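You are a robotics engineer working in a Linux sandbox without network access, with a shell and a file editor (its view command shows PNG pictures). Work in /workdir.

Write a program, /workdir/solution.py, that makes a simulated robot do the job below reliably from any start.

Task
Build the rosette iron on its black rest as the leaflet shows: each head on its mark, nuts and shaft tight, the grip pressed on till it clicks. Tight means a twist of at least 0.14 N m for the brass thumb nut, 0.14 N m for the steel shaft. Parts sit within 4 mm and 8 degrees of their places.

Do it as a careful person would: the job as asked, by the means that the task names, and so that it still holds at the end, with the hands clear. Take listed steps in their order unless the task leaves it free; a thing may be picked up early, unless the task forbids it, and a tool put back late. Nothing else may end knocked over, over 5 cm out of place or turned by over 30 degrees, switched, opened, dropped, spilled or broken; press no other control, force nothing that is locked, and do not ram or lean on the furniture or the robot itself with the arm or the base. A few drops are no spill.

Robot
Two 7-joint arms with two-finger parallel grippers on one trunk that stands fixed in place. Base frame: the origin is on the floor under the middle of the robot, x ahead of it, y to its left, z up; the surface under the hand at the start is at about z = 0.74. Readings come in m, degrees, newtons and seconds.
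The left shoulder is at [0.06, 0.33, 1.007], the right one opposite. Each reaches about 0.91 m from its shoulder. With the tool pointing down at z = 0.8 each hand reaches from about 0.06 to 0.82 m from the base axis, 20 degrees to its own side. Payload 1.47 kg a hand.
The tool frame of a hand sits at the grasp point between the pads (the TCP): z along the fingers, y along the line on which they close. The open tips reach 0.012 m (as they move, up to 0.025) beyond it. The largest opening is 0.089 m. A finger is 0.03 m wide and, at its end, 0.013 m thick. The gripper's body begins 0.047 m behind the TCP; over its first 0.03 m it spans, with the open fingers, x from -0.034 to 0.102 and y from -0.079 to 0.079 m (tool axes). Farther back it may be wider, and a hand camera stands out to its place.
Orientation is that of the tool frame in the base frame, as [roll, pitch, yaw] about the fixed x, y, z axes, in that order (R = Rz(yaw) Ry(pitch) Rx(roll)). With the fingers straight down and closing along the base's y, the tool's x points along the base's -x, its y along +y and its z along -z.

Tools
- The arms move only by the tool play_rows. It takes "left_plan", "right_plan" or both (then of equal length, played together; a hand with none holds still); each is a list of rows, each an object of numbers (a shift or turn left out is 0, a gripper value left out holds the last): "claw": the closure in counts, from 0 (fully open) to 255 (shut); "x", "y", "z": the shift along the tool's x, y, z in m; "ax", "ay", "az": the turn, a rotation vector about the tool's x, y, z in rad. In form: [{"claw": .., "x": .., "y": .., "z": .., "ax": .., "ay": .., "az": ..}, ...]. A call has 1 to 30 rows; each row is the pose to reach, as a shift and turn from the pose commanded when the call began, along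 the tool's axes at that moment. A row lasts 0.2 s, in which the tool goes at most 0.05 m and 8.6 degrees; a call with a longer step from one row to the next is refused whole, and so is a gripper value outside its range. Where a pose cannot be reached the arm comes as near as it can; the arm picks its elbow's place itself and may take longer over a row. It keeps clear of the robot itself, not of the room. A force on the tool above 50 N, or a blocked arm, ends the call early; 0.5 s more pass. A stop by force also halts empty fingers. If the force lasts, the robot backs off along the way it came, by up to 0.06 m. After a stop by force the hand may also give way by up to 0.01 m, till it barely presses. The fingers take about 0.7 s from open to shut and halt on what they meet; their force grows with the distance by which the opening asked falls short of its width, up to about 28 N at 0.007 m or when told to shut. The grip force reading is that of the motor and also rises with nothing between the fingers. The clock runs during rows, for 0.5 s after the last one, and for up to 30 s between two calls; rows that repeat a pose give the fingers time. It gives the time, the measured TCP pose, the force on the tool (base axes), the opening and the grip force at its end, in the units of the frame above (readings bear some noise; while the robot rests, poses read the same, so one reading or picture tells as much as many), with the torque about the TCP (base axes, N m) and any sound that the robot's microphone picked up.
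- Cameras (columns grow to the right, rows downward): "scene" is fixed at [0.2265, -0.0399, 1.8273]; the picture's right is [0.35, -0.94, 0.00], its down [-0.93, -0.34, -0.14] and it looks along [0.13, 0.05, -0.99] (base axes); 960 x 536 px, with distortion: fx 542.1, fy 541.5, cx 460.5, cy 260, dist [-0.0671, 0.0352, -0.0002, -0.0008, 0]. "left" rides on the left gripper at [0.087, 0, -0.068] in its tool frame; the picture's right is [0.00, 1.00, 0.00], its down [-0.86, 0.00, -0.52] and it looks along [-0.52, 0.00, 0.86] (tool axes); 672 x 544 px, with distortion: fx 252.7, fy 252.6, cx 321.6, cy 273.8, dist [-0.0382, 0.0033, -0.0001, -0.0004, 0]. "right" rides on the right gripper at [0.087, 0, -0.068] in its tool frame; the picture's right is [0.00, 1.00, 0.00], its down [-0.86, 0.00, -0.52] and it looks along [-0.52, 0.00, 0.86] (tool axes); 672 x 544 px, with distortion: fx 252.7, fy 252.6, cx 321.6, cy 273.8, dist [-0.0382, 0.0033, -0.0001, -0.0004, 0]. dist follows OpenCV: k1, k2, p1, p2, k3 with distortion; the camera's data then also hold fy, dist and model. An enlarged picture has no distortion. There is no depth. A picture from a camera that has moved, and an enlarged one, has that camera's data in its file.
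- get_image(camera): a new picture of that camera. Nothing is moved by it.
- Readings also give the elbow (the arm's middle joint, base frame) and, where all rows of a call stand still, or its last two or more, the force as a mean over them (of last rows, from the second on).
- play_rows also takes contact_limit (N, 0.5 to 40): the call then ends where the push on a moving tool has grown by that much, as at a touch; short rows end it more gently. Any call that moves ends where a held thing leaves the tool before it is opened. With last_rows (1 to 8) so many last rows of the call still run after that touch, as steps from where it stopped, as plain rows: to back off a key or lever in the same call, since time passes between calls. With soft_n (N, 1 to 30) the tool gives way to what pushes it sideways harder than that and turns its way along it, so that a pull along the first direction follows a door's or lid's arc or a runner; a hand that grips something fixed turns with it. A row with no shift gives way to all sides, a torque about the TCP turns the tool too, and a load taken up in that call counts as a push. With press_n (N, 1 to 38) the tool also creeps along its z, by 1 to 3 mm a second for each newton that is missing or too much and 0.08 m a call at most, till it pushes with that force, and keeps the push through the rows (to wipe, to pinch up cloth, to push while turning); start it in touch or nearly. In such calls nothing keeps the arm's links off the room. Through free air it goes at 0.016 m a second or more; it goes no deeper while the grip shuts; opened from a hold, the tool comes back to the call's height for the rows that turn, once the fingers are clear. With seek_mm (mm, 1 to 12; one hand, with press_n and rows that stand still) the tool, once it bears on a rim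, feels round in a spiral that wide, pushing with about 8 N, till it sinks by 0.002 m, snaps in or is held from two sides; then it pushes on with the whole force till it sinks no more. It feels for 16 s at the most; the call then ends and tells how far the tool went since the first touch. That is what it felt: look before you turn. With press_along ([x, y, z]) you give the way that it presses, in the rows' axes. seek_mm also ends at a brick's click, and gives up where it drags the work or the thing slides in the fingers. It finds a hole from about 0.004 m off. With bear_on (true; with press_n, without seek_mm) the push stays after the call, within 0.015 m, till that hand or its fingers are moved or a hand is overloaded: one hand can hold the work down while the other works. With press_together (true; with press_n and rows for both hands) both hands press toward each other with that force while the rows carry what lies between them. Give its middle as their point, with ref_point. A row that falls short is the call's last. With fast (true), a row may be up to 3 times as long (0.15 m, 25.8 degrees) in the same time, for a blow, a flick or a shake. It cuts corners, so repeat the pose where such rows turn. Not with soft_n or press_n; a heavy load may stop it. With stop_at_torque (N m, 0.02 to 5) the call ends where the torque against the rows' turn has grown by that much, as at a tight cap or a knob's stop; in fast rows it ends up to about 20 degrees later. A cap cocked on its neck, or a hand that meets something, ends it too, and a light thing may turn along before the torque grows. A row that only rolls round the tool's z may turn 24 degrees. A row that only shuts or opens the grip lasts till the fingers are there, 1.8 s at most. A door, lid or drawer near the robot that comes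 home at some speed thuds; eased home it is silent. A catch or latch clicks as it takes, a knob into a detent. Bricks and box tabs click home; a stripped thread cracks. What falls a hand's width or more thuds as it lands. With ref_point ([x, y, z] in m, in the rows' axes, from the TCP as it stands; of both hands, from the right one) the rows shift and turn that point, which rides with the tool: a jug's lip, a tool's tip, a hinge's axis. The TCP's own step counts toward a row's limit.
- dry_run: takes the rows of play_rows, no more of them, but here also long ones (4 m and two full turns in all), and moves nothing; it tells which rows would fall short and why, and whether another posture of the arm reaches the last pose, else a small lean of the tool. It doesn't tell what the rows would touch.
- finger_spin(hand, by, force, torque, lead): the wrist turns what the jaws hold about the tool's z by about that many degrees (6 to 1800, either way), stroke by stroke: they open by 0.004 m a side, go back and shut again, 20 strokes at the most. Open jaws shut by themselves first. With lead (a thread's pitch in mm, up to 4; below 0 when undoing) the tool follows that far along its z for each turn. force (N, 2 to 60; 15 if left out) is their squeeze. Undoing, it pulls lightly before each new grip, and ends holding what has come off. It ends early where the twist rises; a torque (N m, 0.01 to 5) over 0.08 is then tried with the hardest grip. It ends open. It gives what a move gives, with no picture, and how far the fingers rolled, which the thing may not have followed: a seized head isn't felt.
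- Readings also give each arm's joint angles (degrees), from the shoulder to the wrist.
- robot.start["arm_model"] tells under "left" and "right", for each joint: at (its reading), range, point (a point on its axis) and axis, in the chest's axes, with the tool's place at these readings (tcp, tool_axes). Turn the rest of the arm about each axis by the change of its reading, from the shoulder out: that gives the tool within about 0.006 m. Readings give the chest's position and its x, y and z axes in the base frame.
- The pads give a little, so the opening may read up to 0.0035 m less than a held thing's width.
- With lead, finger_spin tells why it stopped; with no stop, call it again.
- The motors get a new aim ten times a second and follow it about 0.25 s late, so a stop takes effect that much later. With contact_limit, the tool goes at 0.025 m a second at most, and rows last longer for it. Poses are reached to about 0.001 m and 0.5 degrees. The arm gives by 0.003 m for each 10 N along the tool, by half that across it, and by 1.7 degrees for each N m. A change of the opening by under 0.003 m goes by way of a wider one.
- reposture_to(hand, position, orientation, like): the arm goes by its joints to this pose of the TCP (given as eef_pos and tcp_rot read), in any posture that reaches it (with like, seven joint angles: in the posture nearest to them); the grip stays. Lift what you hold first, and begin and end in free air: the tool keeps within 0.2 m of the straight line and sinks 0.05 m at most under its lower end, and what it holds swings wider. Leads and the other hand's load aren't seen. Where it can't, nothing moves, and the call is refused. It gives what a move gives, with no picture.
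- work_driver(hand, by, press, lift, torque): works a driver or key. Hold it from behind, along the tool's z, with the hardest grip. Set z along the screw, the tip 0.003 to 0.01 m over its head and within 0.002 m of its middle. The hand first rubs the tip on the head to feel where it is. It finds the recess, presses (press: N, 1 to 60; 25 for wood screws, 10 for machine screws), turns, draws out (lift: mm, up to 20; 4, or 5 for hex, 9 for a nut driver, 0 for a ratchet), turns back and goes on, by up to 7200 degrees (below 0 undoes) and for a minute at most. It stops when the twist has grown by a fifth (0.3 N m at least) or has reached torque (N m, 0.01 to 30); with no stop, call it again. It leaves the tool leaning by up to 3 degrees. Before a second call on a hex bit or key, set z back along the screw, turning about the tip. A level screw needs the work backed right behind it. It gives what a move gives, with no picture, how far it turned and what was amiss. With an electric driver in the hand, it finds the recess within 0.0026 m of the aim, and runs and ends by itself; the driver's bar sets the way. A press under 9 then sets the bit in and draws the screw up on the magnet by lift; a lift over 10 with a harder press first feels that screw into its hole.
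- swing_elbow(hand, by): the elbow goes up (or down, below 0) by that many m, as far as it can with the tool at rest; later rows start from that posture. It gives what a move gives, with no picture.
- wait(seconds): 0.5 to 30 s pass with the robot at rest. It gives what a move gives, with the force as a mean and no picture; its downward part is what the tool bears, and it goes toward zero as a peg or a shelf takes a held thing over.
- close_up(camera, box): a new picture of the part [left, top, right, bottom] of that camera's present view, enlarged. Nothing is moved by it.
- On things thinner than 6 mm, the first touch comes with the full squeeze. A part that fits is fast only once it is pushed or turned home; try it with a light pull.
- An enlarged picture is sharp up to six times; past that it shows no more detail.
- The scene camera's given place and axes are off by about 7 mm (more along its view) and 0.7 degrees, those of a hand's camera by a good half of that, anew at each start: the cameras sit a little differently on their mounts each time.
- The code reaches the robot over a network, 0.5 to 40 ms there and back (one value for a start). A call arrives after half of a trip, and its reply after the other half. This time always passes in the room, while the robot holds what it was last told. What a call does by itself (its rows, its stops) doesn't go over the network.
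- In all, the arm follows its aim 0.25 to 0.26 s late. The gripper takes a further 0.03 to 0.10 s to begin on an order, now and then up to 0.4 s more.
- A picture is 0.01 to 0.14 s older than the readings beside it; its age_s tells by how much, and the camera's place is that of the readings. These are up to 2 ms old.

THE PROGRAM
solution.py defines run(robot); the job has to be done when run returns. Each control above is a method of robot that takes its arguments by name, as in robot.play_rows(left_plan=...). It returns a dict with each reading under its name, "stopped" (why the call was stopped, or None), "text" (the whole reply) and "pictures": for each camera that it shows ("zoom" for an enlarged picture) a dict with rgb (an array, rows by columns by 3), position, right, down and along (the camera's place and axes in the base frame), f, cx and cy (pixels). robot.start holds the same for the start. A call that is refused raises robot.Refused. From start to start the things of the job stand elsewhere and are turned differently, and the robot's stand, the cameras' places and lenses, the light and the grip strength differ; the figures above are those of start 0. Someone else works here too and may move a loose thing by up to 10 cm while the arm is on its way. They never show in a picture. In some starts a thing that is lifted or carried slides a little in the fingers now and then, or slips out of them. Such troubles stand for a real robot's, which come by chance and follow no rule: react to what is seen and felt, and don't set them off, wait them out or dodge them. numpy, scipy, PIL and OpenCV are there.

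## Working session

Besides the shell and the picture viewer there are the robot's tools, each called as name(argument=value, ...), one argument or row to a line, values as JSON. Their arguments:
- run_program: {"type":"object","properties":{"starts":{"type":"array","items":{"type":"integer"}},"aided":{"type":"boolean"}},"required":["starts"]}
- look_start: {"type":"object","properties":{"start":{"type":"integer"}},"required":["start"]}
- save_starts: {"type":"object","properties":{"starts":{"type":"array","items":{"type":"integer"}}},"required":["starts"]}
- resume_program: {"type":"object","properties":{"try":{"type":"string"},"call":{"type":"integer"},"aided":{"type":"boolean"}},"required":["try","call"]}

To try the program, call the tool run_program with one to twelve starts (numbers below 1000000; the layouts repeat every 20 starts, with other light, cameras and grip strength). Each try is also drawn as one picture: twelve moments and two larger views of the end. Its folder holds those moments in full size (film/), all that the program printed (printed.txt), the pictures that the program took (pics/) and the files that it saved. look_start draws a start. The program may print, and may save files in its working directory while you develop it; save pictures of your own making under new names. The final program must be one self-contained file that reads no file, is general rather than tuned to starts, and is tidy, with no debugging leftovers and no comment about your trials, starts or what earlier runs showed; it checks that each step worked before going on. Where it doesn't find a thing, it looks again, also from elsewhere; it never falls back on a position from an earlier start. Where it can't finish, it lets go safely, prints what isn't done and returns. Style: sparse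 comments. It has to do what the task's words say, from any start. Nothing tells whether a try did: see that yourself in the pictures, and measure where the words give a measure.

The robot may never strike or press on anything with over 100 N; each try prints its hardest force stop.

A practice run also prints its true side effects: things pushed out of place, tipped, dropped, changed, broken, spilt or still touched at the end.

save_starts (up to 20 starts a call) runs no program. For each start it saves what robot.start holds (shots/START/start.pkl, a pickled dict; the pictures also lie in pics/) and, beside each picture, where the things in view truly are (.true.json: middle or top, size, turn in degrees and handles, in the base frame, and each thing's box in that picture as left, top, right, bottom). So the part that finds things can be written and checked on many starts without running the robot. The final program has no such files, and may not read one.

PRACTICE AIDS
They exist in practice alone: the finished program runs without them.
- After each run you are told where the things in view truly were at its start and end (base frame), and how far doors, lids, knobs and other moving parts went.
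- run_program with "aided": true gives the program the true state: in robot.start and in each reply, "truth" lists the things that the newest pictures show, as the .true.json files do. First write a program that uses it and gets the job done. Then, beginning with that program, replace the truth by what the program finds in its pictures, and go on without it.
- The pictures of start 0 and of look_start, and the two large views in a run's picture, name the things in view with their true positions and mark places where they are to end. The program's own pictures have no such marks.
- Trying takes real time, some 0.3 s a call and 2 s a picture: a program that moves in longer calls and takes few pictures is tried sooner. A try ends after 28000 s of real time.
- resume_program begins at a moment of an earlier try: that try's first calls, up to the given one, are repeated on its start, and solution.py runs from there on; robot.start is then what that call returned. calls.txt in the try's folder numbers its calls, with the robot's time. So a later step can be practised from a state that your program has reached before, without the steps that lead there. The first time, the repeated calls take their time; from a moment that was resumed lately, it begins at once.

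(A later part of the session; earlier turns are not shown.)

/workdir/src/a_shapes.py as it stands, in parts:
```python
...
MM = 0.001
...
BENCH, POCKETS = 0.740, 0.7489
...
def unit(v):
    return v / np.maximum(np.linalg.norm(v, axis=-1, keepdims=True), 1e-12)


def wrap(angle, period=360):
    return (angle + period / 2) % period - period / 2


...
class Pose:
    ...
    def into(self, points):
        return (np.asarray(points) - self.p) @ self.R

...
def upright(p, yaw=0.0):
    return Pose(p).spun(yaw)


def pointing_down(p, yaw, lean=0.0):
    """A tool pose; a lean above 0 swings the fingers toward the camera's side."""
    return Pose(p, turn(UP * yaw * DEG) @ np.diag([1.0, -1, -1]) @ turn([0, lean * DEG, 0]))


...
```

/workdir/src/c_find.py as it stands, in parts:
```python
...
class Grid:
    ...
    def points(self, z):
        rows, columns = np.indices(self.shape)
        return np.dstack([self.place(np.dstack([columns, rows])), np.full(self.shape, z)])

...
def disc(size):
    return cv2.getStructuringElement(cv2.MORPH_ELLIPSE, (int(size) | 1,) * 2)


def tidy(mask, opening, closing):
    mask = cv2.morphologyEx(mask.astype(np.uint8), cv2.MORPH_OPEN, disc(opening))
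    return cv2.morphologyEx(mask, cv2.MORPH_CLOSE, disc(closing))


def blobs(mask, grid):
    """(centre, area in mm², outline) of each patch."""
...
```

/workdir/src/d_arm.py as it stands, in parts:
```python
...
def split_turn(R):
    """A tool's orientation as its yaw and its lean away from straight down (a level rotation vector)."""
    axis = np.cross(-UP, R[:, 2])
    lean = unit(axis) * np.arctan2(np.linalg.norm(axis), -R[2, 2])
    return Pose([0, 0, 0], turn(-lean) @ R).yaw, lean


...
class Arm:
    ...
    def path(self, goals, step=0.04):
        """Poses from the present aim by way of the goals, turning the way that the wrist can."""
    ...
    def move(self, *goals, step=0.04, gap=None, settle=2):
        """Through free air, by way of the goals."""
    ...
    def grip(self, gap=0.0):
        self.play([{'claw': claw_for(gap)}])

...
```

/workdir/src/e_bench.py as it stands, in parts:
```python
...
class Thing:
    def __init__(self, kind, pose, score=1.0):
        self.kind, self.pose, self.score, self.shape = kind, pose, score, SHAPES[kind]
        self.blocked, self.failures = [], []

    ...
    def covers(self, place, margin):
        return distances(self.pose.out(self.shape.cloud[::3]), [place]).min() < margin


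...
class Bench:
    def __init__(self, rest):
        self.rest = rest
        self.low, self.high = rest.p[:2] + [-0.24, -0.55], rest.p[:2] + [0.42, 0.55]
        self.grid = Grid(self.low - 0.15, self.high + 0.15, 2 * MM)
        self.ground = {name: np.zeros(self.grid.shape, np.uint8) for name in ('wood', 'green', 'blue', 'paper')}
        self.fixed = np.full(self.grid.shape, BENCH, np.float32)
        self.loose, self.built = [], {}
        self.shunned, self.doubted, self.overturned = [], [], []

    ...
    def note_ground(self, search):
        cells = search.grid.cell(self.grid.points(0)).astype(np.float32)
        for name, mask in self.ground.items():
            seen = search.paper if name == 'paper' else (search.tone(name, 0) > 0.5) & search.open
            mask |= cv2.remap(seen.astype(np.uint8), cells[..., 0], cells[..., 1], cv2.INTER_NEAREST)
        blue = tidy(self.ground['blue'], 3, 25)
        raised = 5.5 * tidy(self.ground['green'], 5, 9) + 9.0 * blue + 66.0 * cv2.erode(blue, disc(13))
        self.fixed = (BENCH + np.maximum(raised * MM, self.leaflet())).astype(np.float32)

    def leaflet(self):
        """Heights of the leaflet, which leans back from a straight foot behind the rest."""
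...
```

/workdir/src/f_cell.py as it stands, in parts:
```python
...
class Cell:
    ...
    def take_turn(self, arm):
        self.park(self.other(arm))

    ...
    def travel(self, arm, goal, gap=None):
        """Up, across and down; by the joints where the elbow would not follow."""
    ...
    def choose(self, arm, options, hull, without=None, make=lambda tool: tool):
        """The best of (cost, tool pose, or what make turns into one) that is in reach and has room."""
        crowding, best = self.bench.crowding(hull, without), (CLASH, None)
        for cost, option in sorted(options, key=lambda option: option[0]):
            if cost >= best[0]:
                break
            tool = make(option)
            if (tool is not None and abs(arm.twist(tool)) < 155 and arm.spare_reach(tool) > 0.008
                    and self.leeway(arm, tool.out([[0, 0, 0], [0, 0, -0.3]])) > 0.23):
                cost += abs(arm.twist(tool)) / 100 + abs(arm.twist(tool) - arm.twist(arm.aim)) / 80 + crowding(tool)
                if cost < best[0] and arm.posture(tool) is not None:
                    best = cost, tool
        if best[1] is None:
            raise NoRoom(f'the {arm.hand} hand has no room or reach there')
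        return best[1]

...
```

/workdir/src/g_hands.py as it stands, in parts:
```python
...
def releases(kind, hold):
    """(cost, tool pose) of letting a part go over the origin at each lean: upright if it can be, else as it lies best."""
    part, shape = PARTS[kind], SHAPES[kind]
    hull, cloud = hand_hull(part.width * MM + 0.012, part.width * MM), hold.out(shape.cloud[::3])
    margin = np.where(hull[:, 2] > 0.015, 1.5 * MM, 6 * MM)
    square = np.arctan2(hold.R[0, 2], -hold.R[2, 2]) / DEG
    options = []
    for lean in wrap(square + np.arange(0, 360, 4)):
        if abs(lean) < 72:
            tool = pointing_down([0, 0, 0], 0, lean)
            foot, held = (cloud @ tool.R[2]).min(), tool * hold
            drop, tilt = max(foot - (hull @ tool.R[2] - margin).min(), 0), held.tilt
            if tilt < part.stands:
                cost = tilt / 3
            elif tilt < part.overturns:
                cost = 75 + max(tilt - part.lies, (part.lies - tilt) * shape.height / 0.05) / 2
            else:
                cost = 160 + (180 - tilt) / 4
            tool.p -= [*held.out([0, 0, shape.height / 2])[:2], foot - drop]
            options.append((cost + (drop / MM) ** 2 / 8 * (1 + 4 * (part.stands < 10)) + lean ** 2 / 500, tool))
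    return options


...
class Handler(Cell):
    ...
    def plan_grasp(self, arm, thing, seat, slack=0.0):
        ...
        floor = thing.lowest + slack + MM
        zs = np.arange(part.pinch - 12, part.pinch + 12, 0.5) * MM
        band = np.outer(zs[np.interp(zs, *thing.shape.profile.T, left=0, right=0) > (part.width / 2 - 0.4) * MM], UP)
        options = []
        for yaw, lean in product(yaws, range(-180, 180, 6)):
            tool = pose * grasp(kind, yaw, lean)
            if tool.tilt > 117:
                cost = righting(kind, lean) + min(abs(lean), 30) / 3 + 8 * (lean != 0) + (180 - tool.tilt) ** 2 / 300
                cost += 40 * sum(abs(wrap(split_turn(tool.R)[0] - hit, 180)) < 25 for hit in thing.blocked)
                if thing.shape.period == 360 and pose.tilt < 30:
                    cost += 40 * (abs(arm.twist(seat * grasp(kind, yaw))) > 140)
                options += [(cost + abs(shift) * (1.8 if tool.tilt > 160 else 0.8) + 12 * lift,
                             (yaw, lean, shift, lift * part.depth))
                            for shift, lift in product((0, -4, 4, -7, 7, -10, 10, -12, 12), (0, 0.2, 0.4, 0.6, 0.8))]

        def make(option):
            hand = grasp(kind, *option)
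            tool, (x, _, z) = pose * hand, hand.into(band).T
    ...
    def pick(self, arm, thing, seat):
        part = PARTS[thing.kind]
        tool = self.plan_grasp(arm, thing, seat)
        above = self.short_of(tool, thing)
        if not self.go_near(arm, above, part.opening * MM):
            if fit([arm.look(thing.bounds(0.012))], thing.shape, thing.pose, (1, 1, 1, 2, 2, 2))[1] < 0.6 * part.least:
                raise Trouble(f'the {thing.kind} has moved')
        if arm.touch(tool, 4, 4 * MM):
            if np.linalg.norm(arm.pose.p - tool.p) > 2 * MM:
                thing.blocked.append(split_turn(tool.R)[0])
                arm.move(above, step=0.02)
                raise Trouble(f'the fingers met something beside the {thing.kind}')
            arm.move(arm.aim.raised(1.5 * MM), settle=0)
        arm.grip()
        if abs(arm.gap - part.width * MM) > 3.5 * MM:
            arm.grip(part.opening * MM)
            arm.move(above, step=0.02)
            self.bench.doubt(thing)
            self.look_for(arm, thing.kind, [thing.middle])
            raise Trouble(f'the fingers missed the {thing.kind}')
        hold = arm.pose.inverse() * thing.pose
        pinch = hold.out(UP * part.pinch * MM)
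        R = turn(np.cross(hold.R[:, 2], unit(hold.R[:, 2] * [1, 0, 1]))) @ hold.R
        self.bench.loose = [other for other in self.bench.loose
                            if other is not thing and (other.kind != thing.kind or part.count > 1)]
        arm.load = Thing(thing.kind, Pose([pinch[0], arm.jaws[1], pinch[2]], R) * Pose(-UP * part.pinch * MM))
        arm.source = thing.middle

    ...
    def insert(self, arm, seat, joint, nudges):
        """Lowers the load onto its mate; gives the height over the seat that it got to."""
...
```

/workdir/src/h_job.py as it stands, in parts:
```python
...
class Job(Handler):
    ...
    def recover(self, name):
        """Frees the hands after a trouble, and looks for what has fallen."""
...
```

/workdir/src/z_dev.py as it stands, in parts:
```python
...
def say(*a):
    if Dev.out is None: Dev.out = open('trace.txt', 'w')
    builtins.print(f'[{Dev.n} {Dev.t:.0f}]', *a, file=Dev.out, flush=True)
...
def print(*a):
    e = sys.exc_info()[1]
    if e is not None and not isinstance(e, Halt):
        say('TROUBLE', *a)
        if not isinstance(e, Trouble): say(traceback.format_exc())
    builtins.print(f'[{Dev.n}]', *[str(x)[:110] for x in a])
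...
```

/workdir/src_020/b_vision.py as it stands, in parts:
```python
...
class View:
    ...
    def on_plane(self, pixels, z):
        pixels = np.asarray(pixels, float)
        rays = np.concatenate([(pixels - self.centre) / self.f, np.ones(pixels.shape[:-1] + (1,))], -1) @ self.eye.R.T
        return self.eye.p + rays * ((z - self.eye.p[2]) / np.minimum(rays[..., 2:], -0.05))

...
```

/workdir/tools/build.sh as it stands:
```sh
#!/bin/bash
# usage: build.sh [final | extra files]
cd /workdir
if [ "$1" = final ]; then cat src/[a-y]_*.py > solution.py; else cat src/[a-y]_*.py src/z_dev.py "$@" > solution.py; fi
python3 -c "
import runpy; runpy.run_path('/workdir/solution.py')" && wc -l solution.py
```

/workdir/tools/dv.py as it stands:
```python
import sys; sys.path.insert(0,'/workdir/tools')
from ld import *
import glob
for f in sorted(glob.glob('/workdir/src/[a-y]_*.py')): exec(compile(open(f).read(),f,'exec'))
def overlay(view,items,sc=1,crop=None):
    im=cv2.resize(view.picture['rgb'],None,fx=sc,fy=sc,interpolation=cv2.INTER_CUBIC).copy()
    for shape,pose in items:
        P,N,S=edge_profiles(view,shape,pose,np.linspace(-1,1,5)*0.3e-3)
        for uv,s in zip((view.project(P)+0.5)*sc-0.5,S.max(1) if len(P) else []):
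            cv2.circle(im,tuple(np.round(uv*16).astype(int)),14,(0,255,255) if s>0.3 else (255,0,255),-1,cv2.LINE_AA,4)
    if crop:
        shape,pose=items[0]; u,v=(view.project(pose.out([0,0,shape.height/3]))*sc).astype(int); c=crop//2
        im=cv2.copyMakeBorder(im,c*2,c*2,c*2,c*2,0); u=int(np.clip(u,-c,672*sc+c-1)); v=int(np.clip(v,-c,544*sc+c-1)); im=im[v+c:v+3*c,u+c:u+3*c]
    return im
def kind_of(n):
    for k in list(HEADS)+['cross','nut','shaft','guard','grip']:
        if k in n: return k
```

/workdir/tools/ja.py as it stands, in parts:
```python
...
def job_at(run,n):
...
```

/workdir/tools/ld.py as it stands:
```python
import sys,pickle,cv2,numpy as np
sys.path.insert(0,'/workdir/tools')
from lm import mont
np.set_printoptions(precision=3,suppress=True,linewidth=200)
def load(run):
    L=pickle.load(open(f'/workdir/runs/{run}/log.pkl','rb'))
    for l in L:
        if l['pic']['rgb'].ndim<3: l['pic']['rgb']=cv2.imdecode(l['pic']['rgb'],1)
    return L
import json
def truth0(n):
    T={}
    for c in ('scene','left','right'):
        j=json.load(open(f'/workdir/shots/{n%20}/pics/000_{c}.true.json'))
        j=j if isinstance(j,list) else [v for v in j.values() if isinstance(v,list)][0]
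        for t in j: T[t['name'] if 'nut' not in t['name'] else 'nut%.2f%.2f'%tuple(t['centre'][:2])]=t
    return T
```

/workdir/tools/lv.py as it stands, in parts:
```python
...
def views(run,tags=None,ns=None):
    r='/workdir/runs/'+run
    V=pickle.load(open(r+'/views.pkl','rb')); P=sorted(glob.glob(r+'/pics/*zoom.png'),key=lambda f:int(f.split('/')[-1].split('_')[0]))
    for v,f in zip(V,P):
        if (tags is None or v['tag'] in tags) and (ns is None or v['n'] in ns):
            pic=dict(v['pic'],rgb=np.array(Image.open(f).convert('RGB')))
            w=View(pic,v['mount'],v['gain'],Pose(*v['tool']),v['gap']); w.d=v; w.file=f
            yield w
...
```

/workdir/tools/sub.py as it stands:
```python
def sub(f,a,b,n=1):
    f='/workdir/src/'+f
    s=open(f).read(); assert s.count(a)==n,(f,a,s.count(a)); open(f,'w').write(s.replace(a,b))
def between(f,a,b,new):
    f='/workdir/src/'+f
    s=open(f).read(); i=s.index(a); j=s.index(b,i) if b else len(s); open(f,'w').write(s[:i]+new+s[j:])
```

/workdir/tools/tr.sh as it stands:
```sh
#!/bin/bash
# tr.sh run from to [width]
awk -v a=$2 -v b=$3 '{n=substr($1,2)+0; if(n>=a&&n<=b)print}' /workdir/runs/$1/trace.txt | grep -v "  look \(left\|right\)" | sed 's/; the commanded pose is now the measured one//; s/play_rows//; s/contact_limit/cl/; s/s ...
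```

View /workdir/v/m.png

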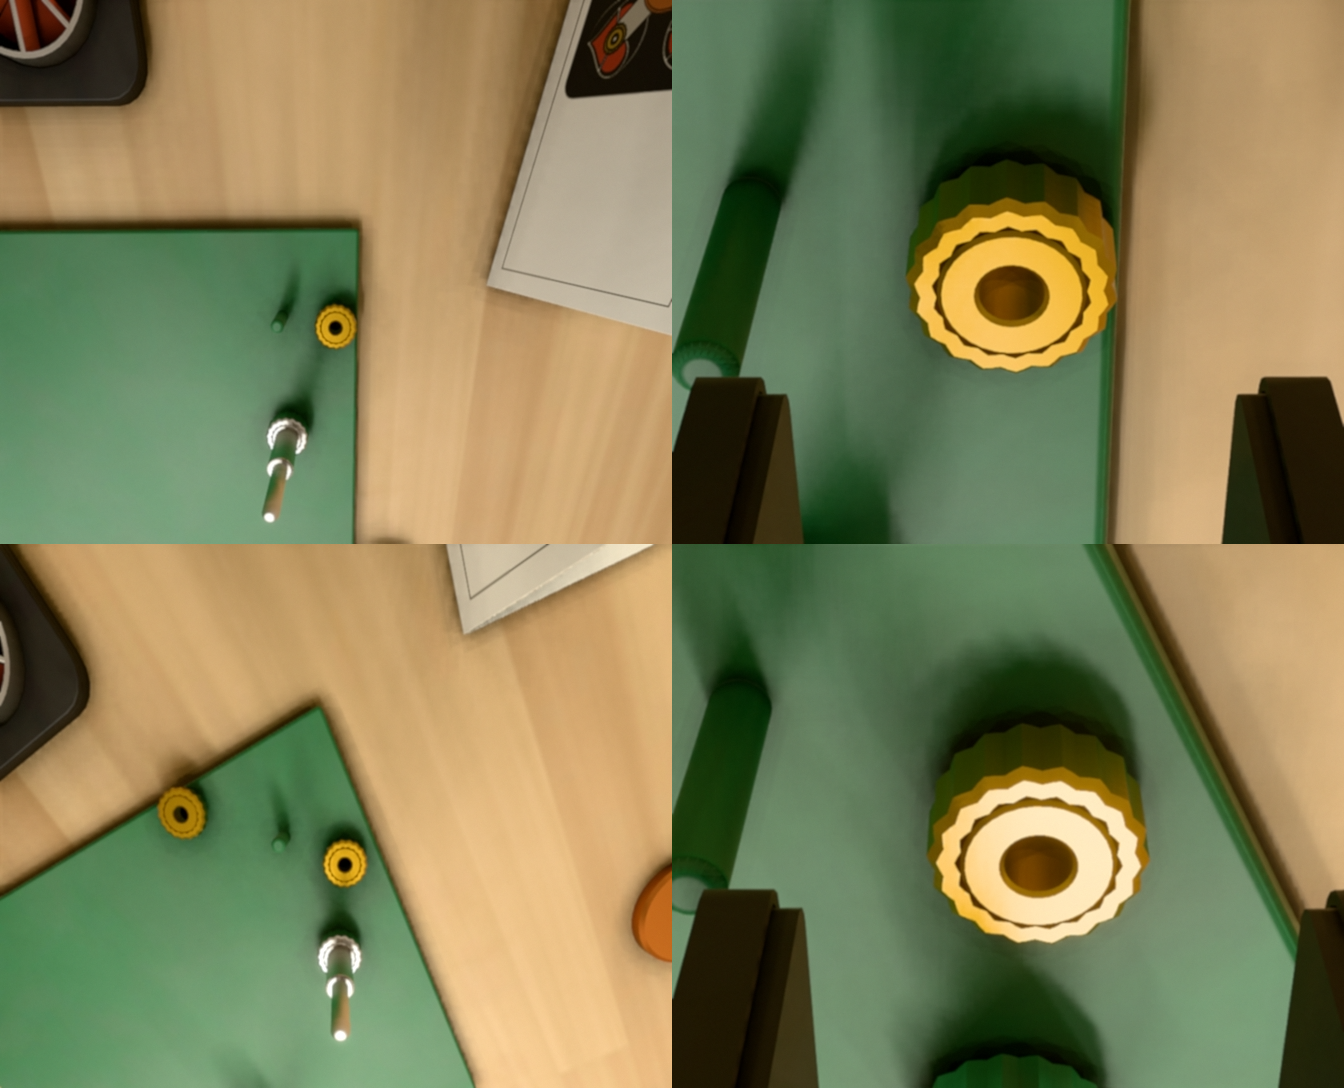

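```bash
cd /workdir; cat src/c_find.py; python3 - <<'E'
import sys; sys.path.insert(0,'/workdir/tools')
from dv import *
for n in range(20):
    T=truth0(n)
    print(n,[(k,t['centre'],t.get('size'),t['yaw']) for k,t in T.items() if not kind_of(k) and 'rest' not in k and 'leaf' not in k])
E
```

```text
# ---------------------------------------------------------------- finding things

class Grid:
    """A level raster over the bench; rows run along y, columns along x."""

    def __init__(self, low, high, step):
        self.low, self.step = np.array(low[:2], float), step
        self.shape = tuple(np.maximum(np.ceil((np.array(high[:2]) - self.low) / step), 1).astype(int)[::-1])

    def points(self, z):
        rows, columns = np.indices(self.shape)
        return np.dstack([self.place(np.dstack([columns, rows])), np.full(self.shape, z)])

    def place(self, cells):
        return self.low + np.asarray(cells) * self.step

    def cell(self, places):
        return (np.asarray(places)[..., :2] - self.low) / self.step

    def read(self, image, places):
        cells = np.clip(np.round(self.cell(places)).astype(int), 0, np.array(self.shape[::-1]) - 1)
        return image[cells[..., 1], cells[..., 0]]

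    def draw(self, view, z):
        """The view as seen from straight above at height z, and where it is valid."""
        points = self.points(z)
        seen = cv2.resize(view.sees(points[1::3, 1::3]).astype(np.uint8), self.shape[::-1])
        return view.sample(view.rgb, points), cv2.erode(seen, np.ones((5, 5))) > 0


def footprint(view, low, high, step):
    corners = view.on_plane(np.array([[0, 0], [0, 1], [1, 0], [1, 1]]) * view.size, BENCH)[:, :2]
    low, high = np.maximum(corners.min(0), low), np.minimum(corners.max(0), high)
    return Grid(low, np.maximum(high, low + 0.15), step)


def disc(size):
    return cv2.getStructuringElement(cv2.MORPH_ELLIPSE, (int(size) | 1,) * 2)


def tidy(mask, opening, closing):
    mask = cv2.morphologyEx(mask.astype(np.uint8), cv2.MORPH_OPEN, disc(opening))
    return cv2.morphologyEx(mask, cv2.MORPH_CLOSE, disc(closing))


def blobs(mask, grid):
    """(centre, area in mm², outline) of each patch."""
    found = []
    for line in cv2.findContours(mask, cv2.RETR_EXTERNAL, cv2.CHAIN_APPROX_NONE)[0]:
        m = cv2.moments(line)
        if m['m00'] > 4:
            centre = grid.place([m['m10'] / m['m00'], m['m01'] / m['m00']])
            found.append((centre, m['m00'] * (grid.step / MM) ** 2, grid.place(line[:, 0])))
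    return found


def wood_balance(rgb):
    """Channel gains that give the bench its usual tone."""
    r, g, b = rgb[::3, ::3].reshape(-1, 3).T + 1.0
    wood = (r > 60) & (r < 250) & (g < 0.96 * r) & (g > 0.68 * r) & (b < 0.83 * g) & (b > 0.48 * g)
    if wood.mean() < 0.03:
        return np.ones(3)
    return np.array([1, 0.82 / np.median(g[wood] / r[wood]), 0.56 / np.median(b[wood] / r[wood])])


def colours(rgb):
    hue, sat, val = cv2.split(cv2.cvtColor(cv2.GaussianBlur(rgb, (0, 0), 0.7), cv2.COLOR_RGB2HSV))
    wood = (hue > 30) & (hue < 41) & (sat > 0.22) & (sat < 0.68) & (val > 45)
    usual = (np.median(hue[wood]), np.median(val[wood])) if wood.mean() > 0.05 else (35.5, 190)
    hue = wrap(hue + 35.5 - usual[0])
    gleam = (sat > 0.3) & (val > 190) & (hue > np.where(val > 1.35 * usual[1], 38.3, 40.5))
    glare = (sat > 0.17) & (val > 170) & (hue < 17 + val / 17.5)
    return {
        'wood': wood,
        'green': (hue > 105) & (hue < 175) & (sat > 0.12) & (val > 25),
        'blue': (hue < -120) & (hue > -165) & (sat > 0.3) & (val > 35),
        'white': (sat < np.where((hue > 105) & (hue < 175), 0.1, 0.21)) & (val > 75),
        'red': (np.abs(hue - 5) < 14) & (sat > 0.5) & (val > 60),
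        'brass': (hue < 62) & (((hue > 40.5) & (sat > 0.72) & (val > 55)) | gleam),
        'orange': (hue > 8) & (((hue < 21 + 18 * sat) & (sat > 0.5) & (val > 45)) | glare),
    }


def find_rest(view):
    """The rest's pose, from four red marks on the corners of a square, or None."""
    z = POCKETS
    grid = footprint(view, [0.1, -0.6], [0.9, 0.6], 1.5 * MM)
    rgb, seen = grid.draw(view, z)
    marks = np.array([c for c, area, _ in blobs(tidy(colours(rgb)['red'] & seen, 1, 5), grid) if 450 < area < 2400])
    for a in marks:
        for b in marks:
            middle, half = (a + b) / 2, (a - b) / 2
            others = middle + np.outer([1, -1], [-half[1], half[0]])
            if abs(np.hypot(*half) - 56.6 * MM) < 4 * MM and distances(marks, others).min(0).max() < 7 * MM:
                yaw = np.arctan2(half[1], half[0]) / DEG + 45
                starts = [upright([*middle, z], yaw + quarter) for quarter in (0, 90, 180, 270)]
                pose, score = best_fit([view], MARKS, starts, (5, 5, 8, 1, 1, 2), keep=1)
                return upright([*view.on_plane(view.project(pose.p), z)], pose.yaw) if score > 0.45 else None
    return None


def calibrate(views):
    """The camera's true seat on the hand and the rest's pose, from views of the marks at several turns."""
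    corners = np.array([seat.p for seat in SEATS.values()])
    sightings = []
    for view in views:
        rest = find_rest(view)
        if rest is not None:
            pose = fit([view], MARKS, rest, (9, 9, 9, 2, 2, 3))[0]
            sightings.append((view, view.project(pose.out(corners)), rest))
    if len(sightings) < 4:
        raise Trouble('the marks were not seen well enough to set the camera')

    def errors(x):
        found, places = [], upright(x[6:9], x[9]).out(corners)
        for view, pixels, _ in sightings:
            view.remount(x[:6])
            found.append((view.on_plane(pixels, x[8]) - places)[:, :2].ravel() / (0.1 * MM))
        return np.concatenate(found + [x[:3] / (8 * MM), x[3:6] / DEG, [(x[8] - POCKETS) / (0.1 * MM)]])

    rest = sightings[0][2]
    x = least_squares(errors, np.r_[np.zeros(6), rest.p, rest.yaw], x_scale=[MM] * 9 + [1]).x
    x = least_squares(errors, x, x_scale=[MM] * 9 + [1], loss='soft_l1', f_scale=2).x
    return x[:6], upright(x[6:9], x[9]), np.sqrt(np.mean(errors(x)[:-7] ** 2)) * 0.1 * MM


class Search:
    """Looks for loose parts in one view."""

    # colour, (height, radius) of the discs that show it, least share
    DISCS = {'nut': ('brass', [(8, 10)], 0.22), 'guard': ('orange', [(9, 26)], 0.6),
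             'grip': ('orange', [(20, 9), (42, 12), (66, 13), (78, 9)], 0.45),
             'shaft': ('glint', [(17, 12), (59, 7), (105, 4)], 0.07)}

    def __init__(self, view, bench):
        self.view, self.grid = view, footprint(view, bench.low, bench.high, 2 * MM)
        self.tones = {name: mask.astype(np.float32) for name, mask in colours(view.rgb).items()}
        width = max(5, 9 * MM * view.f / (view.eye.p[2] - BENCH))
        glint = cv2.morphologyEx(greyness(view.rgb), cv2.MORPH_TOPHAT, np.ones((int(width),) * 2))
        self.tones['glint'] = np.clip(glint / 25 - 0.4, 0, 1)
        marks = view.silhouettes([Thing(kind, bench.rest * seat) for kind, seat in SEATS.items()])
        self.tones['orange'] *= 1 - self.tones['red'] * marks
        self.seen = view.sees(self.grid.points(BENCH + 4 * MM))
        self.on_rest = bench.on_rest(self.grid.points(0))
        self.ground = self.tone('wood', 0) + self.tone('green', 0) > 0.5
        self.paper = np.zeros(self.grid.shape, np.uint8)
        behind = self.grid.points(0)[..., 0] > bench.rest.p[0] + 0.09
        white = tidy(tidy((self.tone('white', 0) > 0.5) & behind, 1, 3), 19, 31)
        for line in cv2.findContours(white, cv2.RETR_EXTERNAL, cv2.CHAIN_APPROX_SIMPLE)[0]:
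            if cv2.contourArea(line) * self.grid.step ** 2 > 0.06 ** 2:
                cv2.fillConvexPoly(self.paper, cv2.convexHull(line), 1)
        self.open = self.seen & (cv2.dilate(self.paper, disc(7)) == 0)
        self.spectra = {}

    def tone(self, name, z):
        return self.view.sample(self.tones[name], self.grid.points(BENCH + 4 * MM + z))

    def hide(self, tone, things):
        solid = [thing for thing in things if tone == 'glint' or not thing.shape.period]
        self.tones[tone] *= 1 - self.view.silhouettes(solid)

    def peaks(self, score, least, radius, count, apart=12 * MM):
        rows, columns = np.nonzero((score >= cv2.dilate(score, disc(9))) & (score > least) & self.open)
        found = []
        for k in np.argsort(-score[rows, columns]):
            place = self.grid.place([columns[k], rows[k]])
            ring = circle(radius + 10 * MM, place)
            seen = self.grid.read(self.seen, ring)
            if seen.mean() > 0.4 and self.grid.read(self.ground, ring)[seen].mean() > 0.25:
                if all(np.hypot(*(place - other)) > apart for other, _ in found):
                    found.append((place, (rows[k], columns[k])))
            if len(found) == count:
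                break
        return found

    def spectrum(self, z):
        if z not in self.spectra:
            fine = Grid(self.grid.low, self.grid.place(self.grid.shape[::-1]), MM)
            rgb, seen = fine.draw(self.view, BENCH + 5 * MM + z)
            field = cv2.GaussianBlur(edge_field(rgb, 0.7)[..., :2] * seen[..., None], (0, 0), 1.1)[::2, ::2]
            size = [cv2.getOptimalDFTSize(n + 34) for n in self.grid.shape]
            self.spectra[z] = cv2.dft(np.pad(field, [(0, a - b) for a, b in zip(size + [2], field.shape)]))
        return self.spectra[z]

    def by_outline(self, kind, count):
        shape = SHAPES[kind]
        edges = shape.edges[shape.edges[:, 2] == shape.edges[0, 2]]
        spectrum = self.spectrum(edges[0, 2])
        yaws = np.arange(0, shape.period, 3 if kind == 'cross' else 6)
        maps = []
        for yaw in yaws:
            spots = upright([0, 0, 0], yaw).out(edges[:, :3])[:, :2] / self.grid.step
            doubled = -polar(1, 2 * (np.arctan2(edges[:, 4], edges[:, 3]) + yaw * DEG)) / len(edges)
            pattern = np.zeros_like(spectrum)
            for corner in np.ndindex(2, 2):
                cells = np.floor(spots).astype(int) + corner
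                np.add.at(pattern, (cells[:, 1], cells[:, 0]), doubled * (1 - np.abs(spots - cells)).prod(1)[:, None])
            likeness = cv2.idft(cv2.mulSpectrums(spectrum, cv2.dft(pattern), 0, conjB=True), flags=cv2.DFT_SCALE)
            maps.append(likeness[:self.grid.shape[0], :self.grid.shape[1], 0])
        which = np.argmax(maps, 0)
        return [upright([*place, BENCH + 5 * MM], yaws[which[cell]])
                for place, cell in self.peaks(np.max(maps, 0), 0.12, shape.reach, count)]

    def by_colour(self, kind, count):
        tone, discs, least = self.DISCS[kind]
        shares = []
        for z, r in discs:
            layer = self.tone(tone, z * MM)
            shares.append(cv2.filter2D(layer, -1, disc(r) / disc(r).sum()))
        share = np.maximum(np.prod(shares, 0), 0) ** (1 / len(discs))
        return [upright([*place, BENCH + 4 * MM]) for place, _ in self.peaks(share, least, SHAPES[kind].reach, count)]

    def tangles(self, known, count):
        """Places with edges in all directions that no known thing accounts for."""
        field = self.view.edge_field()[..., :2] * (1 - self.view.silhouettes(known))[..., None]
        field = field * (np.linalg.norm(field, axis=2, keepdims=True) > 0.3)
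        sigma = 8 * MM * self.view.f / (self.view.eye.p[2] - BENCH)
        smooth = cv2.GaussianBlur(np.dstack([field, np.linalg.norm(field, axis=2)]), (0, 0), sigma)
        self.tones['tangle'] = smooth[..., 2] - np.linalg.norm(smooth[..., :2], axis=2)
        return [place for place, _ in self.peaks(self.tone('tangle', 12 * MM), 0.03, 0.04, count, 0.035)]

    def patches(self, tone, known, count):
        """Places of this colour that no known thing accounts for."""
        self.hide(tone, known)
        share = cv2.GaussianBlur(self.tone(tone, 10 * MM), (0, 0), 7)
        return [place for place, _ in self.peaks(share, 0.03 if tone == 'glint' else 0.25, 0.04, count, 0.035)]

    def share(self, tone, thing):
        """How much of the thing's middle part shows this colour."""
        axis = np.linspace(0.3, 0.8, 4)[:, None, None] * thing.shape.height * UP
        spots = thing.pose.out(axis) + lattice(np.eye(3), 3, 3, 0, step=MM) * thing.shape.profile[:, 1].max() / (5 * MM)
        return self.view.sample(self.tones[tone], spots).mean()

    def belief(self, thing):
        """Above 1 where such a part is taken to lie."""
        belief = match(self.view, thing.shape, thing.pose) / PARTS[thing.kind].least
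        if thing.kind == 'nut':
            brass = self.share('brass', thing)
            belief = min(max(belief, brass / 0.27), brass / 0.1, belief / 0.45, 2.0) * (self.share('orange', thing) < 0.35)
        if thing.kind in ('grip', 'guard'):
            belief = min(belief, self.share('orange', thing) / 0.3)
        if thing.kind == 'shaft' and thing.pose.tilt > 30:
            belief = min(belief, self.share('glint', thing) / 0.06)
        return belief * (self.share('blue', thing) < 0.3)

    def guesses(self, kind, count):
        return self.by_colour(kind, count) if kind in self.DISCS else self.by_outline(kind, count)
0 [('green drying board', [0.435, -0.255, 0.759], [0.23, 0.28, 0.038], -90.0), ('green silicone mat', [0.41, 0.225, 0.742], [0.19, 0.2, 0.005], -90.0)]
1 [('green drying board', [0.511, -0.098, 0.759], [0.23, 0.28, 0.038], -87.0), ('short mould wall', [0.522, -0.375, 0.779], [0.081, 0.012, 0.063], -90.0), ('yellow mould pin', [0.596, -0.355, 0.78], [0.013, 0.013, 0.064], -90.0)]
2 [('green silicone mat', [0.461, 0.263, 0.742], [0.19, 0.2, 0.005], -90.0), ('green drying board', [0.492, -0.291, 0.759], [0.23, 0.28, 0.038], -77.0), ('yellow mould pin', [0.546, -0.505, 0.78], [0.013, 0.013, 0.064], -90.0)]
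3 [('green drying board', [0.485, -0.105, 0.759], [0.23, 0.28, 0.038], -90.0), ('green silicone mat', [0.486, 0.352, 0.742], [0.19, 0.2, 0.005], -102.0)]
4 [('green drying board', [0.485, -0.255, 0.759], [0.23, 0.28, 0.038], -90.0), ('green silicone mat', [0.443, 0.216, 0.742], [0.19, 0.2, 0.005], -91.0), ('yellow mould pin', [0.546, -0.505, 0.78], [0.013, 0.013, 0.064], -90.0)]
5 [('green drying board', [0.452, -0.114, 0.759], [0.23, 0.28, 0.038], -91.0), ('yellow mould pin', [0.496, -0.356, 0.78], [0.013, 0.013, 0.064], -90.0), ('green silicone mat', [0.404, 0.353, 0.742], [0.19, 0.2, 0.005], -85.0), ('short mould wall', [0.422, -0.375, 0.779], [0.081, 0.012, 0.063], -90.0)]
6 [('yellow mould pin', [0.496, -0.555, 0.78], [0.013, 0.013, 0.064], -90.0), ('short mould wall', [0.422, -0.525, 0.779], [0.081, 0.012, 0.063], -90.0), ('green drying board', [0.421, -0.238, 0.759], [0.23, 0.28, 0.038], -86.0)]
7 [('green silicone mat', [0.503, 0.206, 0.742], [0.19, 0.2, 0.005], -92.0), ('green drying board', [0.535, -0.255, 0.759], [0.23, 0.28, 0.038], -90.0)]
8 [('yellow mould pin', [0.546, -0.405, 0.78], [0.013, 0.013, 0.064], -90.0), ('green drying board', [0.485, -0.105, 0.759], [0.23, 0.28, 0.038], -90.0)]
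9 [('green drying board', [0.535, -0.155, 0.759], [0.23, 0.28, 0.038], -90.0), ('green silicone mat', [0.51, 0.325, 0.742], [0.19, 0.2, 0.005], -90.0), ('short mould wall', [0.522, -0.425, 0.779], [0.081, 0.012, 0.063], -90.0)]
10 [('yellow mould pin', [0.496, -0.556, 0.78], [0.013, 0.013, 0.064], -90.0), ('green drying board', [0.435, -0.305, 0.759], [0.23, 0.28, 0.038], -90.0), ('green silicone mat', [0.471, 0.213, 0.742], [0.19, 0.2, 0.005], -79.0), ('short mould wall', [0.422, -0.575, 0.779], [0.081, 0.012, 0.063], -90.0)]
11 [('green drying board', [0.416, -0.298, 0.759], [0.23, 0.28, 0.038], -94.0), ('yellow mould pin', [0.496, -0.555, 0.78], [0.013, 0.013, 0.064], -90.0), ('short mould wall', [0.422, -0.575, 0.779], [0.081, 0.012, 0.063], -90.0)]
12 [('green drying board', [0.485, -0.155, 0.759], [0.23, 0.28, 0.038], -90.0), ('green silicone mat', [0.5, 0.357, 0.742], [0.19, 0.2, 0.005], -83.0)]
13 [('green drying board', [0.445, -0.34, 0.759], [0.23, 0.28, 0.038], -90.0), ('green silicone mat', [0.399, 0.195, 0.742], [0.19, 0.2, 0.005], -84.0)]
14 [('green drying board', [0.535, -0.155, 0.759], [0.23, 0.28, 0.038], -90.0), ('green silicone mat', [0.507, 0.362, 0.742], [0.19, 0.2, 0.005], -87.0), ('yellow mould pin', [0.596, -0.406, 0.78], [0.013, 0.013, 0.064], -90.0)]
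15 [('green drying board', [0.485, -0.105, 0.759], [0.23, 0.28, 0.038], -90.0), ('green silicone mat', [0.452, 0.399, 0.742], [0.19, 0.2, 0.005], -90.0), ('yellow mould pin', [0.546, -0.355, 0.78], [0.013, 0.013, 0.064], -90.0)]
16 [('green silicone mat', [0.488, 0.321, 0.742], [0.19, 0.2, 0.005], -77.0), ('green drying board', [0.522, -0.145, 0.759], [0.23, 0.28, 0.038], -90.0)]
17 [('green silicone mat', [0.449, 0.187, 0.742], [0.19, 0.2, 0.005], -91.0), ('green drying board', [0.485, -0.255, 0.759], [0.23, 0.28, 0.038], -90.0)]
18 [('green silicone mat', [0.385, 0.154, 0.742], [0.19, 0.2, 0.005], -100.0), ('green drying board', [0.474, -0.303, 0.759], [0.23, 0.28, 0.038], -89.0)]
19 [('green drying board', [0.435, -0.155, 0.759], [0.23, 0.28, 0.038], -90.0), ('green silicone mat', [0.417, 0.354, 0.742], [0.19, 0.2, 0.005], -109.0), ('yellow mould pin', [0.496, -0.406, 0.78], [0.013, 0.013, 0.064], -90.0)]
```

```bash
cd /workdir; python3 - <<'E'
import sys; sys.path.insert(0,'tools')
from sub import *
sub('e_bench.py',"""        blue = tidy(self.ground['blue'], 3, 25)
        raised = 5.5 * tidy(self.ground['green'], 5, 9) + 9.0 * blue + 66.0 * cv2.erode(blue, disc(13))
        self.fixed = (BENCH + np.maximum(raised * MM, self.leaflet())).astype(np.float32)
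""","""        green, blue = tidy(self.ground['green'], 5, 9), tidy(self.ground['blue'], 3, 25)
        raised = 5.5 * green + 33.0 * self.peg(green) + 9.0 * blue + 66.0 * cv2.erode(blue, disc(13))
        self.fixed = (BENCH + np.maximum(raised * MM, self.leaflet())).astype(np.float32)

    def peg(self, green):
        \"\"\"Where the peg stands, near the far left corner of the drying board.\"\"\"
        for _, area, outline in blobs(green, self.grid):
            if area > 52000:
                corners = cv2.boxPoints(cv2.minAreaRect(np.float32(outline)))
                k = corners.sum(1).argmax()
                place = corners[k] + 0.044 * unit(corners[[k - 1, k - 3]] - corners[k]).sum(0)
                return np.linalg.norm(self.grid.points(0)[..., :2] - place, axis=2) < 4.5 * MM
        return 0
""")
E
tools/build.sh; cat > tools/t_peg.py <<'E'
import sys; sys.path.insert(0,'/workdir/tools')
from ja import *
v=list(views('022_start77',None,[346]))[0]; print(v.on_plane([277,326],0.778))
v=list(views('022_start77',None,[348]))[0]; print(v.on_plane([705-672,370],0.778))
print([t for t in v.d['truth'] if 'board' in t['name']])
for run in ['021_start66','021_start67','022_start63','022_start71','022_start72','022_start75','022_start76','022_start77']:
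  for n in (45,400):
    j=job_at(run,n); g=tidy(j.bench.ground['green'],5,9); m=j.bench.peg(g)
    t=[t for v in pickle.load(open(f'/workdir/runs/{run}/views.pkl','rb')) for t in v['truth'] if 'board' in t['name'] and v['n']<=n][-1]
    if np.any(m):
        p=j.bench.grid.points(0)[m].mean(0); print(run,n,np.round(upright(t['centre'],t['yaw']+90).into(p)[:2]*1e3),[round(a) for _,a,_ in blobs(g,j.bench.grid)])
    else: print(run,n,'none',[round(a) for _,a,_ in blobs(g,j.bench.grid)])
E
timeout 550 python3 tools/t_peg.py
```

```text
2114 solution.py
[ 0.585 -0.179  0.778]
[ 0.585 -0.179  0.778]
[{'name': 'green drying board', 'centre': [0.485, -0.255, 0.759], 'size': [0.23, 0.28, 0.038], 'yaw': -90.0, 'tilt': 0, 'foot_top_z': [0.74, 0.778]}]
021_start66 45 [96. 71.] [56, 29366, 57652]
021_start66 400 [97. 72.] [36884, 64248]
021_start67 45 [95. 69.] [55804]
021_start67 400 [97. 71.] [37972, 61752]
022_start63 45 [95. 71.] [36664, 62978]
022_start63 400 [95. 71.] [36848, 63600]
022_start71 45 [95. 71.] [768, 56516]
022_start71 400 [96. 71.] [36020, 62996]
022_start72 45 [95. 70.] [62874]
022_start72 400 [97. 70.] [36322, 63576]
022_start75 45 [97. 71.] [31976, 58250]
022_start75 400 [99. 71.] [34944, 63548]
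022_start76 45 [96. 71.] [62676]
022_start76 400 [96. 71.] [37520, 63744]
022_start77 45 [96. 69.] [57372]
022_start77 400 [96. 71.] [37470, 63056]
```

```bash
cd /workdir; python3 - <<'E'
import sys; sys.path.insert(0,'tools')
from sub import *
sub('e_bench.py',"area > 52000","area > 48000")
sub('e_bench.py',"0.044 * unit","0.04 * unit")
sub('e_bench.py',"self.blocked, self.failures = [], []","self.failures = []")
sub('e_bench.py',"self.shunned, self.doubted, self.overturned = [], [], []","self.shunned, self.doubted, self.overturned, self.bad_grasps = [], [], [], []")
sub('g_hands.py',"""                cost += 40 * sum(abs(wrap(split_turn(tool.R)[0] - hit, 180)) < 25 for hit in thing.blocked)
""","""                cost += 40 * sum((tool.R[:, 1] @ way) ** 2 for way in tried)
""")
sub('g_hands.py',"""        options = []
        for yaw, lean in product(yaws, range(-180, 180, 6)):
""","""        tried = [tool.R[:, 1] for tool in self.bench.bad_grasps if thing.covers(tool.p, 0.01)]
        options = []
        for yaw, lean in product(yaws, range(-180, 180, 6)):
""")
sub('g_hands.py',"""                thing.blocked.append(split_turn(tool.R)[0])
""","""                self.bench.bad_grasps.append(tool)
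""")
sub('g_hands.py',"""            arm.grip(part.opening * MM)
            arm.move(above, step=0.02)
""","""            self.bench.bad_grasps.append(tool)
            arm.grip(part.opening * MM)
            arm.move(above, step=0.02)
""")
E
grep -n blocked src/*; cat > exp/jam.py <<'E'

# experiment: jam the left arm against the right one, then see that it is freed
def build(self):
    left, right = self.arms
    self.take_turn(left)
    y0 = right.home.p[1]
    for k, (dy, lean) in enumerate(((0.30, 34), (0.26, 34), (0.2, 20))):
        goal = pointing_down([0.397, y0 + dy, 0.9], 100, lean)
        goal = Pose([0.397, y0 + dy, 0.90], Rotation.from_euler('xyz', [-179.9, lean, -79.7], degrees=True).as_matrix())
        try:
            self.take_turn(left)
            self.travel(left, goal)
            left.move(goal * Pose([0, 0, -0.06]))
            left.move(left.aim.raised(0.1))
            left.move(Pose(left.aim.p + [0, -0.1, -0.08], left.aim.R))
            say('NOJAM', k)
        except Exception as e:
            print('jam', k, e)
        try:
            self.recover('nut')
            say('FREED', k, left.parked, left.balked, right.parked)
        except Exception as e:
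            print('not freed', k, e)
    return []
Job.build = build
E
tools/build.sh exp/jam.py
```

```text
2141 solution.py
```

```bash
cd /workdir; sed -i 's/thing.covers(tool.p, 0.01)\]/thing.covers(tool.p, 0.02)]/' src/g_hands.py; tools/build.sh exp/jam.py; grep -n "covers(tool.p" solution.py
```

```text
2141 solution.py
1423:        tried = [tool.R[:, 1] for tool in self.bench.bad_grasps if thing.covers(tool.p, 0.02)]
```

run_program(
  starts=[63],
  aided=true,
)

```text
start 63: the program ran to its end; ended at 136 s after 74 calls; force stops 0; side effects: none; picture: runs/023_start63/film.png
truly, at the start (base frame, m): star head middle [0.466, 0.361, 0.778], turned 46.0 degrees; heart head middle [0.66, 0.415, 0.773], turned -162.0 degrees; wheel head middle [0.492, 0.528, 0.773], turned 123.0 degrees; flower head middle [0.348, 0.302, 0.776], turned 116.0 degrees; steel cross middle [0.475, -0.105, 0.763], turned -90.0 degrees; copper splash guard middle [0.529, -0.269, 0.745], turned 41.0 degrees; brass thumb nut middle [0.372, 0.023, 0.75], turned -178.0 degrees; brass thumb nut middle [0.429, -0.183, 0.754], turned -179.0 degrees; brass thumb nut middle [0.551, -0.185, 0.754], turned -32.0 degrees; brass thumb nut middle [0.667, -0.176, 0.746], turned -91.0 degrees; steel shaft middle [0.585, -0.093, 0.799], turned -90.0 degrees; wooden grip middle [0.587, 0.108, 0.782], turned 126.0 degrees; green drying board middle [0.485, -0.105, 0.759], turned -90.0 degrees; green silicone mat middle [0.486, 0.352, 0.742], turned -102.0 degrees; black iron rest middle [0.45, 0.14, 0.746], turned -90.0 degrees; yellow mould pin middle [0.546, -0.356, 0.78], turned -90.0 degrees
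truly, at the end (base frame, m): star head middle [0.466, 0.361, 0.778], turned 46.0 degrees; heart head middle [0.66, 0.415, 0.773], turned -162.0 degrees; wheel head middle [0.492, 0.528, 0.773], turned 123.0 degrees; flower head middle [0.348, 0.302, 0.776], turned 116.0 degrees; steel cross middle [0.475, -0.105, 0.763], turned -90.0 degrees; copper splash guard middle [0.529, -0.269, 0.745], turned 41.0 degrees; brass thumb nut middle [0.372, 0.023, 0.75], turned -178.0 degrees; brass thumb nut middle [0.429, -0.183, 0.754], turned -179.0 degrees; brass thumb nut middle [0.551, -0.185, 0.754], turned -32.0 degrees; brass thumb nut middle [0.667, -0.176, 0.746], turned -91.0 degrees; steel shaft middle [0.585, -0.093, 0.799], turned -90.0 degrees; wooden grip middle [0.587, 0.108, 0.782], turned 126.0 degrees; short mould wall middle [0.472, -0.375, 0.779], turned -90.0 degrees; yellow mould pin middle [0.546, -0.356, 0.78], turned -90.0 degrees; long mould wall middle [0.42, -0.43, 0.779], turned -90.0 degrees; yellow mould pin middle [0.546, -0.405, 0.78], turned -90.0 degrees
[52] jam 0 the left arm fell short
[58] jam 1 the left arm did not get through: it fell short
[68] jam 2 the left arm fell short
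[74] The iron is built.
[74] t 135.7 calls 74 cpu 22
```

```bash
cd /workdir; tools/tr.sh 023_start63 48 75 300
```

```text
[48 82] l 4 [403.9 -75.7 950.8] [-179.9, 34.0, -79.8] F [1.1, 0.3, -0.1] Mz 0.0 gap 0.0888 q [39, 47, 34, 57, -33, 115, -14] 
[49 83] l 5 [ 402.3 -74.3 1040.6] [-179.9, 33.8, -79.7] F [0.3, -0.9, -0.4] Mz -0.01 gap 0.0888 q [52, 57, 27, 21, -38, 136, -26] left hand out of reach, approached as far as the arm can: row 3 (row 3: the arm is stretched; short by 0.01 m and 0.0 degrees)
[50 84] l 3 [ 402. -74.5 1040.2] [-179.9, 33.9, -79.8] F [0.3, 0.8, -0.4] Mz 0.0 gap 0.0888 q [52, 57, 27, 21, -38, 136, -26] 
[51 85] l 3 [ 401.7 -74.3 1040.8] [180.0, 33.9, -79.8] F [0.2, -0.4, 0.2] Mz 0.0 gap 0.0888 q [52, 56, 26, 22, -37, 136, -26] left hand out of reach, approached as far as the arm can: row 1 (row 1: the arm is stretched; short by 0.009 m and 0.0 degrees)
[52 86] l 3 [ 401.5 -74.4 1041.1] [-179.9, 33.9, -79.8] F [0.5, 0.9, -0.3] Mz 0.01 gap 0.0888 q [52, 56, 26, 22, -37, 136, -26] 
[52 86] TROUBLE jam 0 the left arm fell short
[53 88] r 6 [ 379.7 -371.6 1159.9] [-179.8, 0.1, -0.1] F [-0.5, 0.1, 0.8] Mz 0.0 gap 0.0889 q [-31, -28, 16, 110, 8, 97, -16] 
[54 91] l reposture_to 0 [ 419.3 478.8 1039.7] [180.0, 0.0, -0.1] F [-0.6, 0.5, 0.2] Mz 0.02 gap 0.0888 q [-22, -17, -1, 123, 0, 75, -22] 
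[55 92] l 3 [ 419.5 478.6 1039.7] [180.0, 0.0, -0.1] F [0.0, -0.2, -0.1] Mz 0.01 gap 0.0888 q [-22, -17, -1, 123, 0, 75, -22] 
[55 92] FREED 0 True False False
[56 94] r 6 [ 420. -342.1 1039.4] [-179.9, 0.0, -0.1] F [0.4, -0.1, -0.6] Mz -0.02 gap 0.0889 q [-30, -25, 23, 128, 10, 76, -11] 
[57 99] l 17 [398.2 -82.8 899.9] [-180.0, 33.9, -79.7] F [0.3, -0.4, 0.2] Mz -0.01 gap 0.0888 q [63, 45, -11, 64, -7, 102, -26] 
[58 100] l 4 [398.2 -82.6 900.1] [-179.9, 33.9, -79.7] F [0.2, 0.5, -0.2] Mz -0.02 gap 0.0888 q [63, 45, -11, 64, -7, 102, -26] left hand out of reach, approached as far as the arm can: row 1 (row 1: the arm would meet the other arm; short by 0.03 m and 0.0 degrees)
[58 100] TROUBLE jam 1 the left arm did not get through: it fell short
[59 101] r 6 [ 379.8 -372.5 1159. ] [-179.9, -0.1, -0.1] F [0.8, -0.3, 0.7] Mz -0.01 gap 0.0889 q [-32, -29, 16, 111, 8, 97, -16] 
[60 106] l 20 {'cl': 6} [398.1 -82. 980. ] [-179.9, 33.8, -79.6] F [0.7, -0.6, -0.2] Mz 0.03 gap 0.0888 q [62, 45, -11, 51, -8, 115, -28] 
[61 108] l 20 {'cl': 6} [ 399.3 -95.8 1001.8] [-180.0, 34.0, -79.7] F [0.9, -0.7, 0.6] Mz -0.01 gap 0.0888 q [60, 60, -12, 21, -7, 130, -31] left hand out of reach, approached as far as the arm can: row 8 (row 8: the arm is stretched; short by 0.005 m and 0.0 degrees)
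[62 110] l reposture_to 0 [ 419.8 479.2 1040. ] [179.9, -0.1, 0.2] F [-0.1, 0.8, 0.0] Mz 0.04 gap 0.0888 q [-22, -17, -1, 123, 0, 75, -22] 
[63 112] l 3 [ 420. 478.6 1040.5] [179.9, -0.1, 0.1] F [-0.2, -0.9, 0.2] Mz 0.02 gap 0.0888 q [-22, -17, -1, 123, 0, 75, -22] 
[63 112] FREED 1 True False False
[64 113] r 6 [ 420.4 -341.5 1040.3] [-179.9, 0.0, 0.0] F [-0.6, 0.2, -0.8] Mz -0.01 gap 0.0889 q [-29, -25, 22, 127, 10, 76, -11] 
[65 117] l 18 [ 397.2 -125.2 903.3] [-179.1, 19.6, -77.4] F [0.8, 0.3, -1.0] Mz 0.01 gap 0.0888 q [34, 43, 37, 71, -29, 93, -7] left hand out of reach, approached as far as the arm can: row 16 (row 16: the arm would meet the other arm; short by 0.018 m and 2.0 degrees)
[66 118] l 3 [ 397.4 -124.9 903.4] [-179.1, 19.6, -77.3] F [0.0, 0.1, -0.4] Mz -0.04 gap 0.0888 q [34, 43, 37, 71, -29, 93, -7] 
[67 119] l 3 [ 397.4 -124.9 903.4] [-179.1, 19.6, -77.3] F [0.9, 1.3, -0.2] Mz -0.01 gap 0.0888 q [34, 43, 37, 71, -29, 93, -7] left hand out of reach, approached as far as the arm can: row 1 (row 1: the arm would meet the other arm; short by 0.017 m and 2.0 degrees)
[68 120] l 3 [ 397.4 -124.9 903.4] [-179.1, 19.6, -77.3] F [-0.5, -0.1, -0.8] Mz 0.01 gap 0.0888 q [34, 43, 37, 71, -29, 93, -7] 
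[68 120] TROUBLE jam 2 the left arm fell short
[69 122] r 6 [ 380.5 -371.1 1160.2] [-179.9, -0.1, -0.1] F [-0.1, -0.4, 0.9] Mz 0.0 gap 0.0889 q [-31, -28, 16, 110, 8, 97, -16] 
[70 127] l 20 {'cl': 6} [ 397.3 -124.8 983.4] [-179.1, 19.5, -77.3] F [-0.5, -0.2, 0.0] Mz 0.01 gap 0.0888 q [37, 42, 36, 59, -27, 104, -10] 
[71 130] l 20 {'cl': 6} [ 400.5 -141.7 1032.5] [-179.0, 19.4, -77.3] F [0.7, 0.7, 0.3] Mz -0.02 gap 0.0888 q [52, 56, 30, 21, -32, 123, -18] left hand out of reach, approached as far as the arm can: row 14 (row 14: the arm is stretched; short by 0.003 m and 0.0 degrees)
[72 133] l reposture_to 0 [ 419.1 478.3 1039.7] [-180.0, 0.0, 0.0] F [0.7, -0.3, 0.3] Mz 0.02 gap 0.0888 q [-20, -18, -2, 123, -1, 75, -22] 
[73 134] l 3 [ 420.3 478.1 1039.7] [-180.0, 0.0, 0.0] F [-0.3, 0.8, -0.2] Mz 0.0 gap 0.0888 q [-20, -17, -2, 123, -1, 75, -22] 
[73 134] FREED 2 True False False
[74 136] r 6 [ 419. -341.1 1040.2] [-179.9, 0.0, 0.0] F [0.2, 0.4, 0.0] Mz -0.02 gap 0.0889 q [-28, -25, 22, 128, 10, 76, -11] 
```

```bash
cd /workdir; sed -i 's/\[0, 0, -0.3\]\])) > 0.23/[0, 0, -0.3]])) > 0.2/' src/f_cell.py; tools/build.sh; grep -n "0, -0.3\]\]" solution.py; grep -c jam solution.py
```

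```text
2116 solution.py
1223:                    and self.leeway(arm, tool.out([[0, 0, 0], [0, 0, -0.3]])) > 0.2):
0
```

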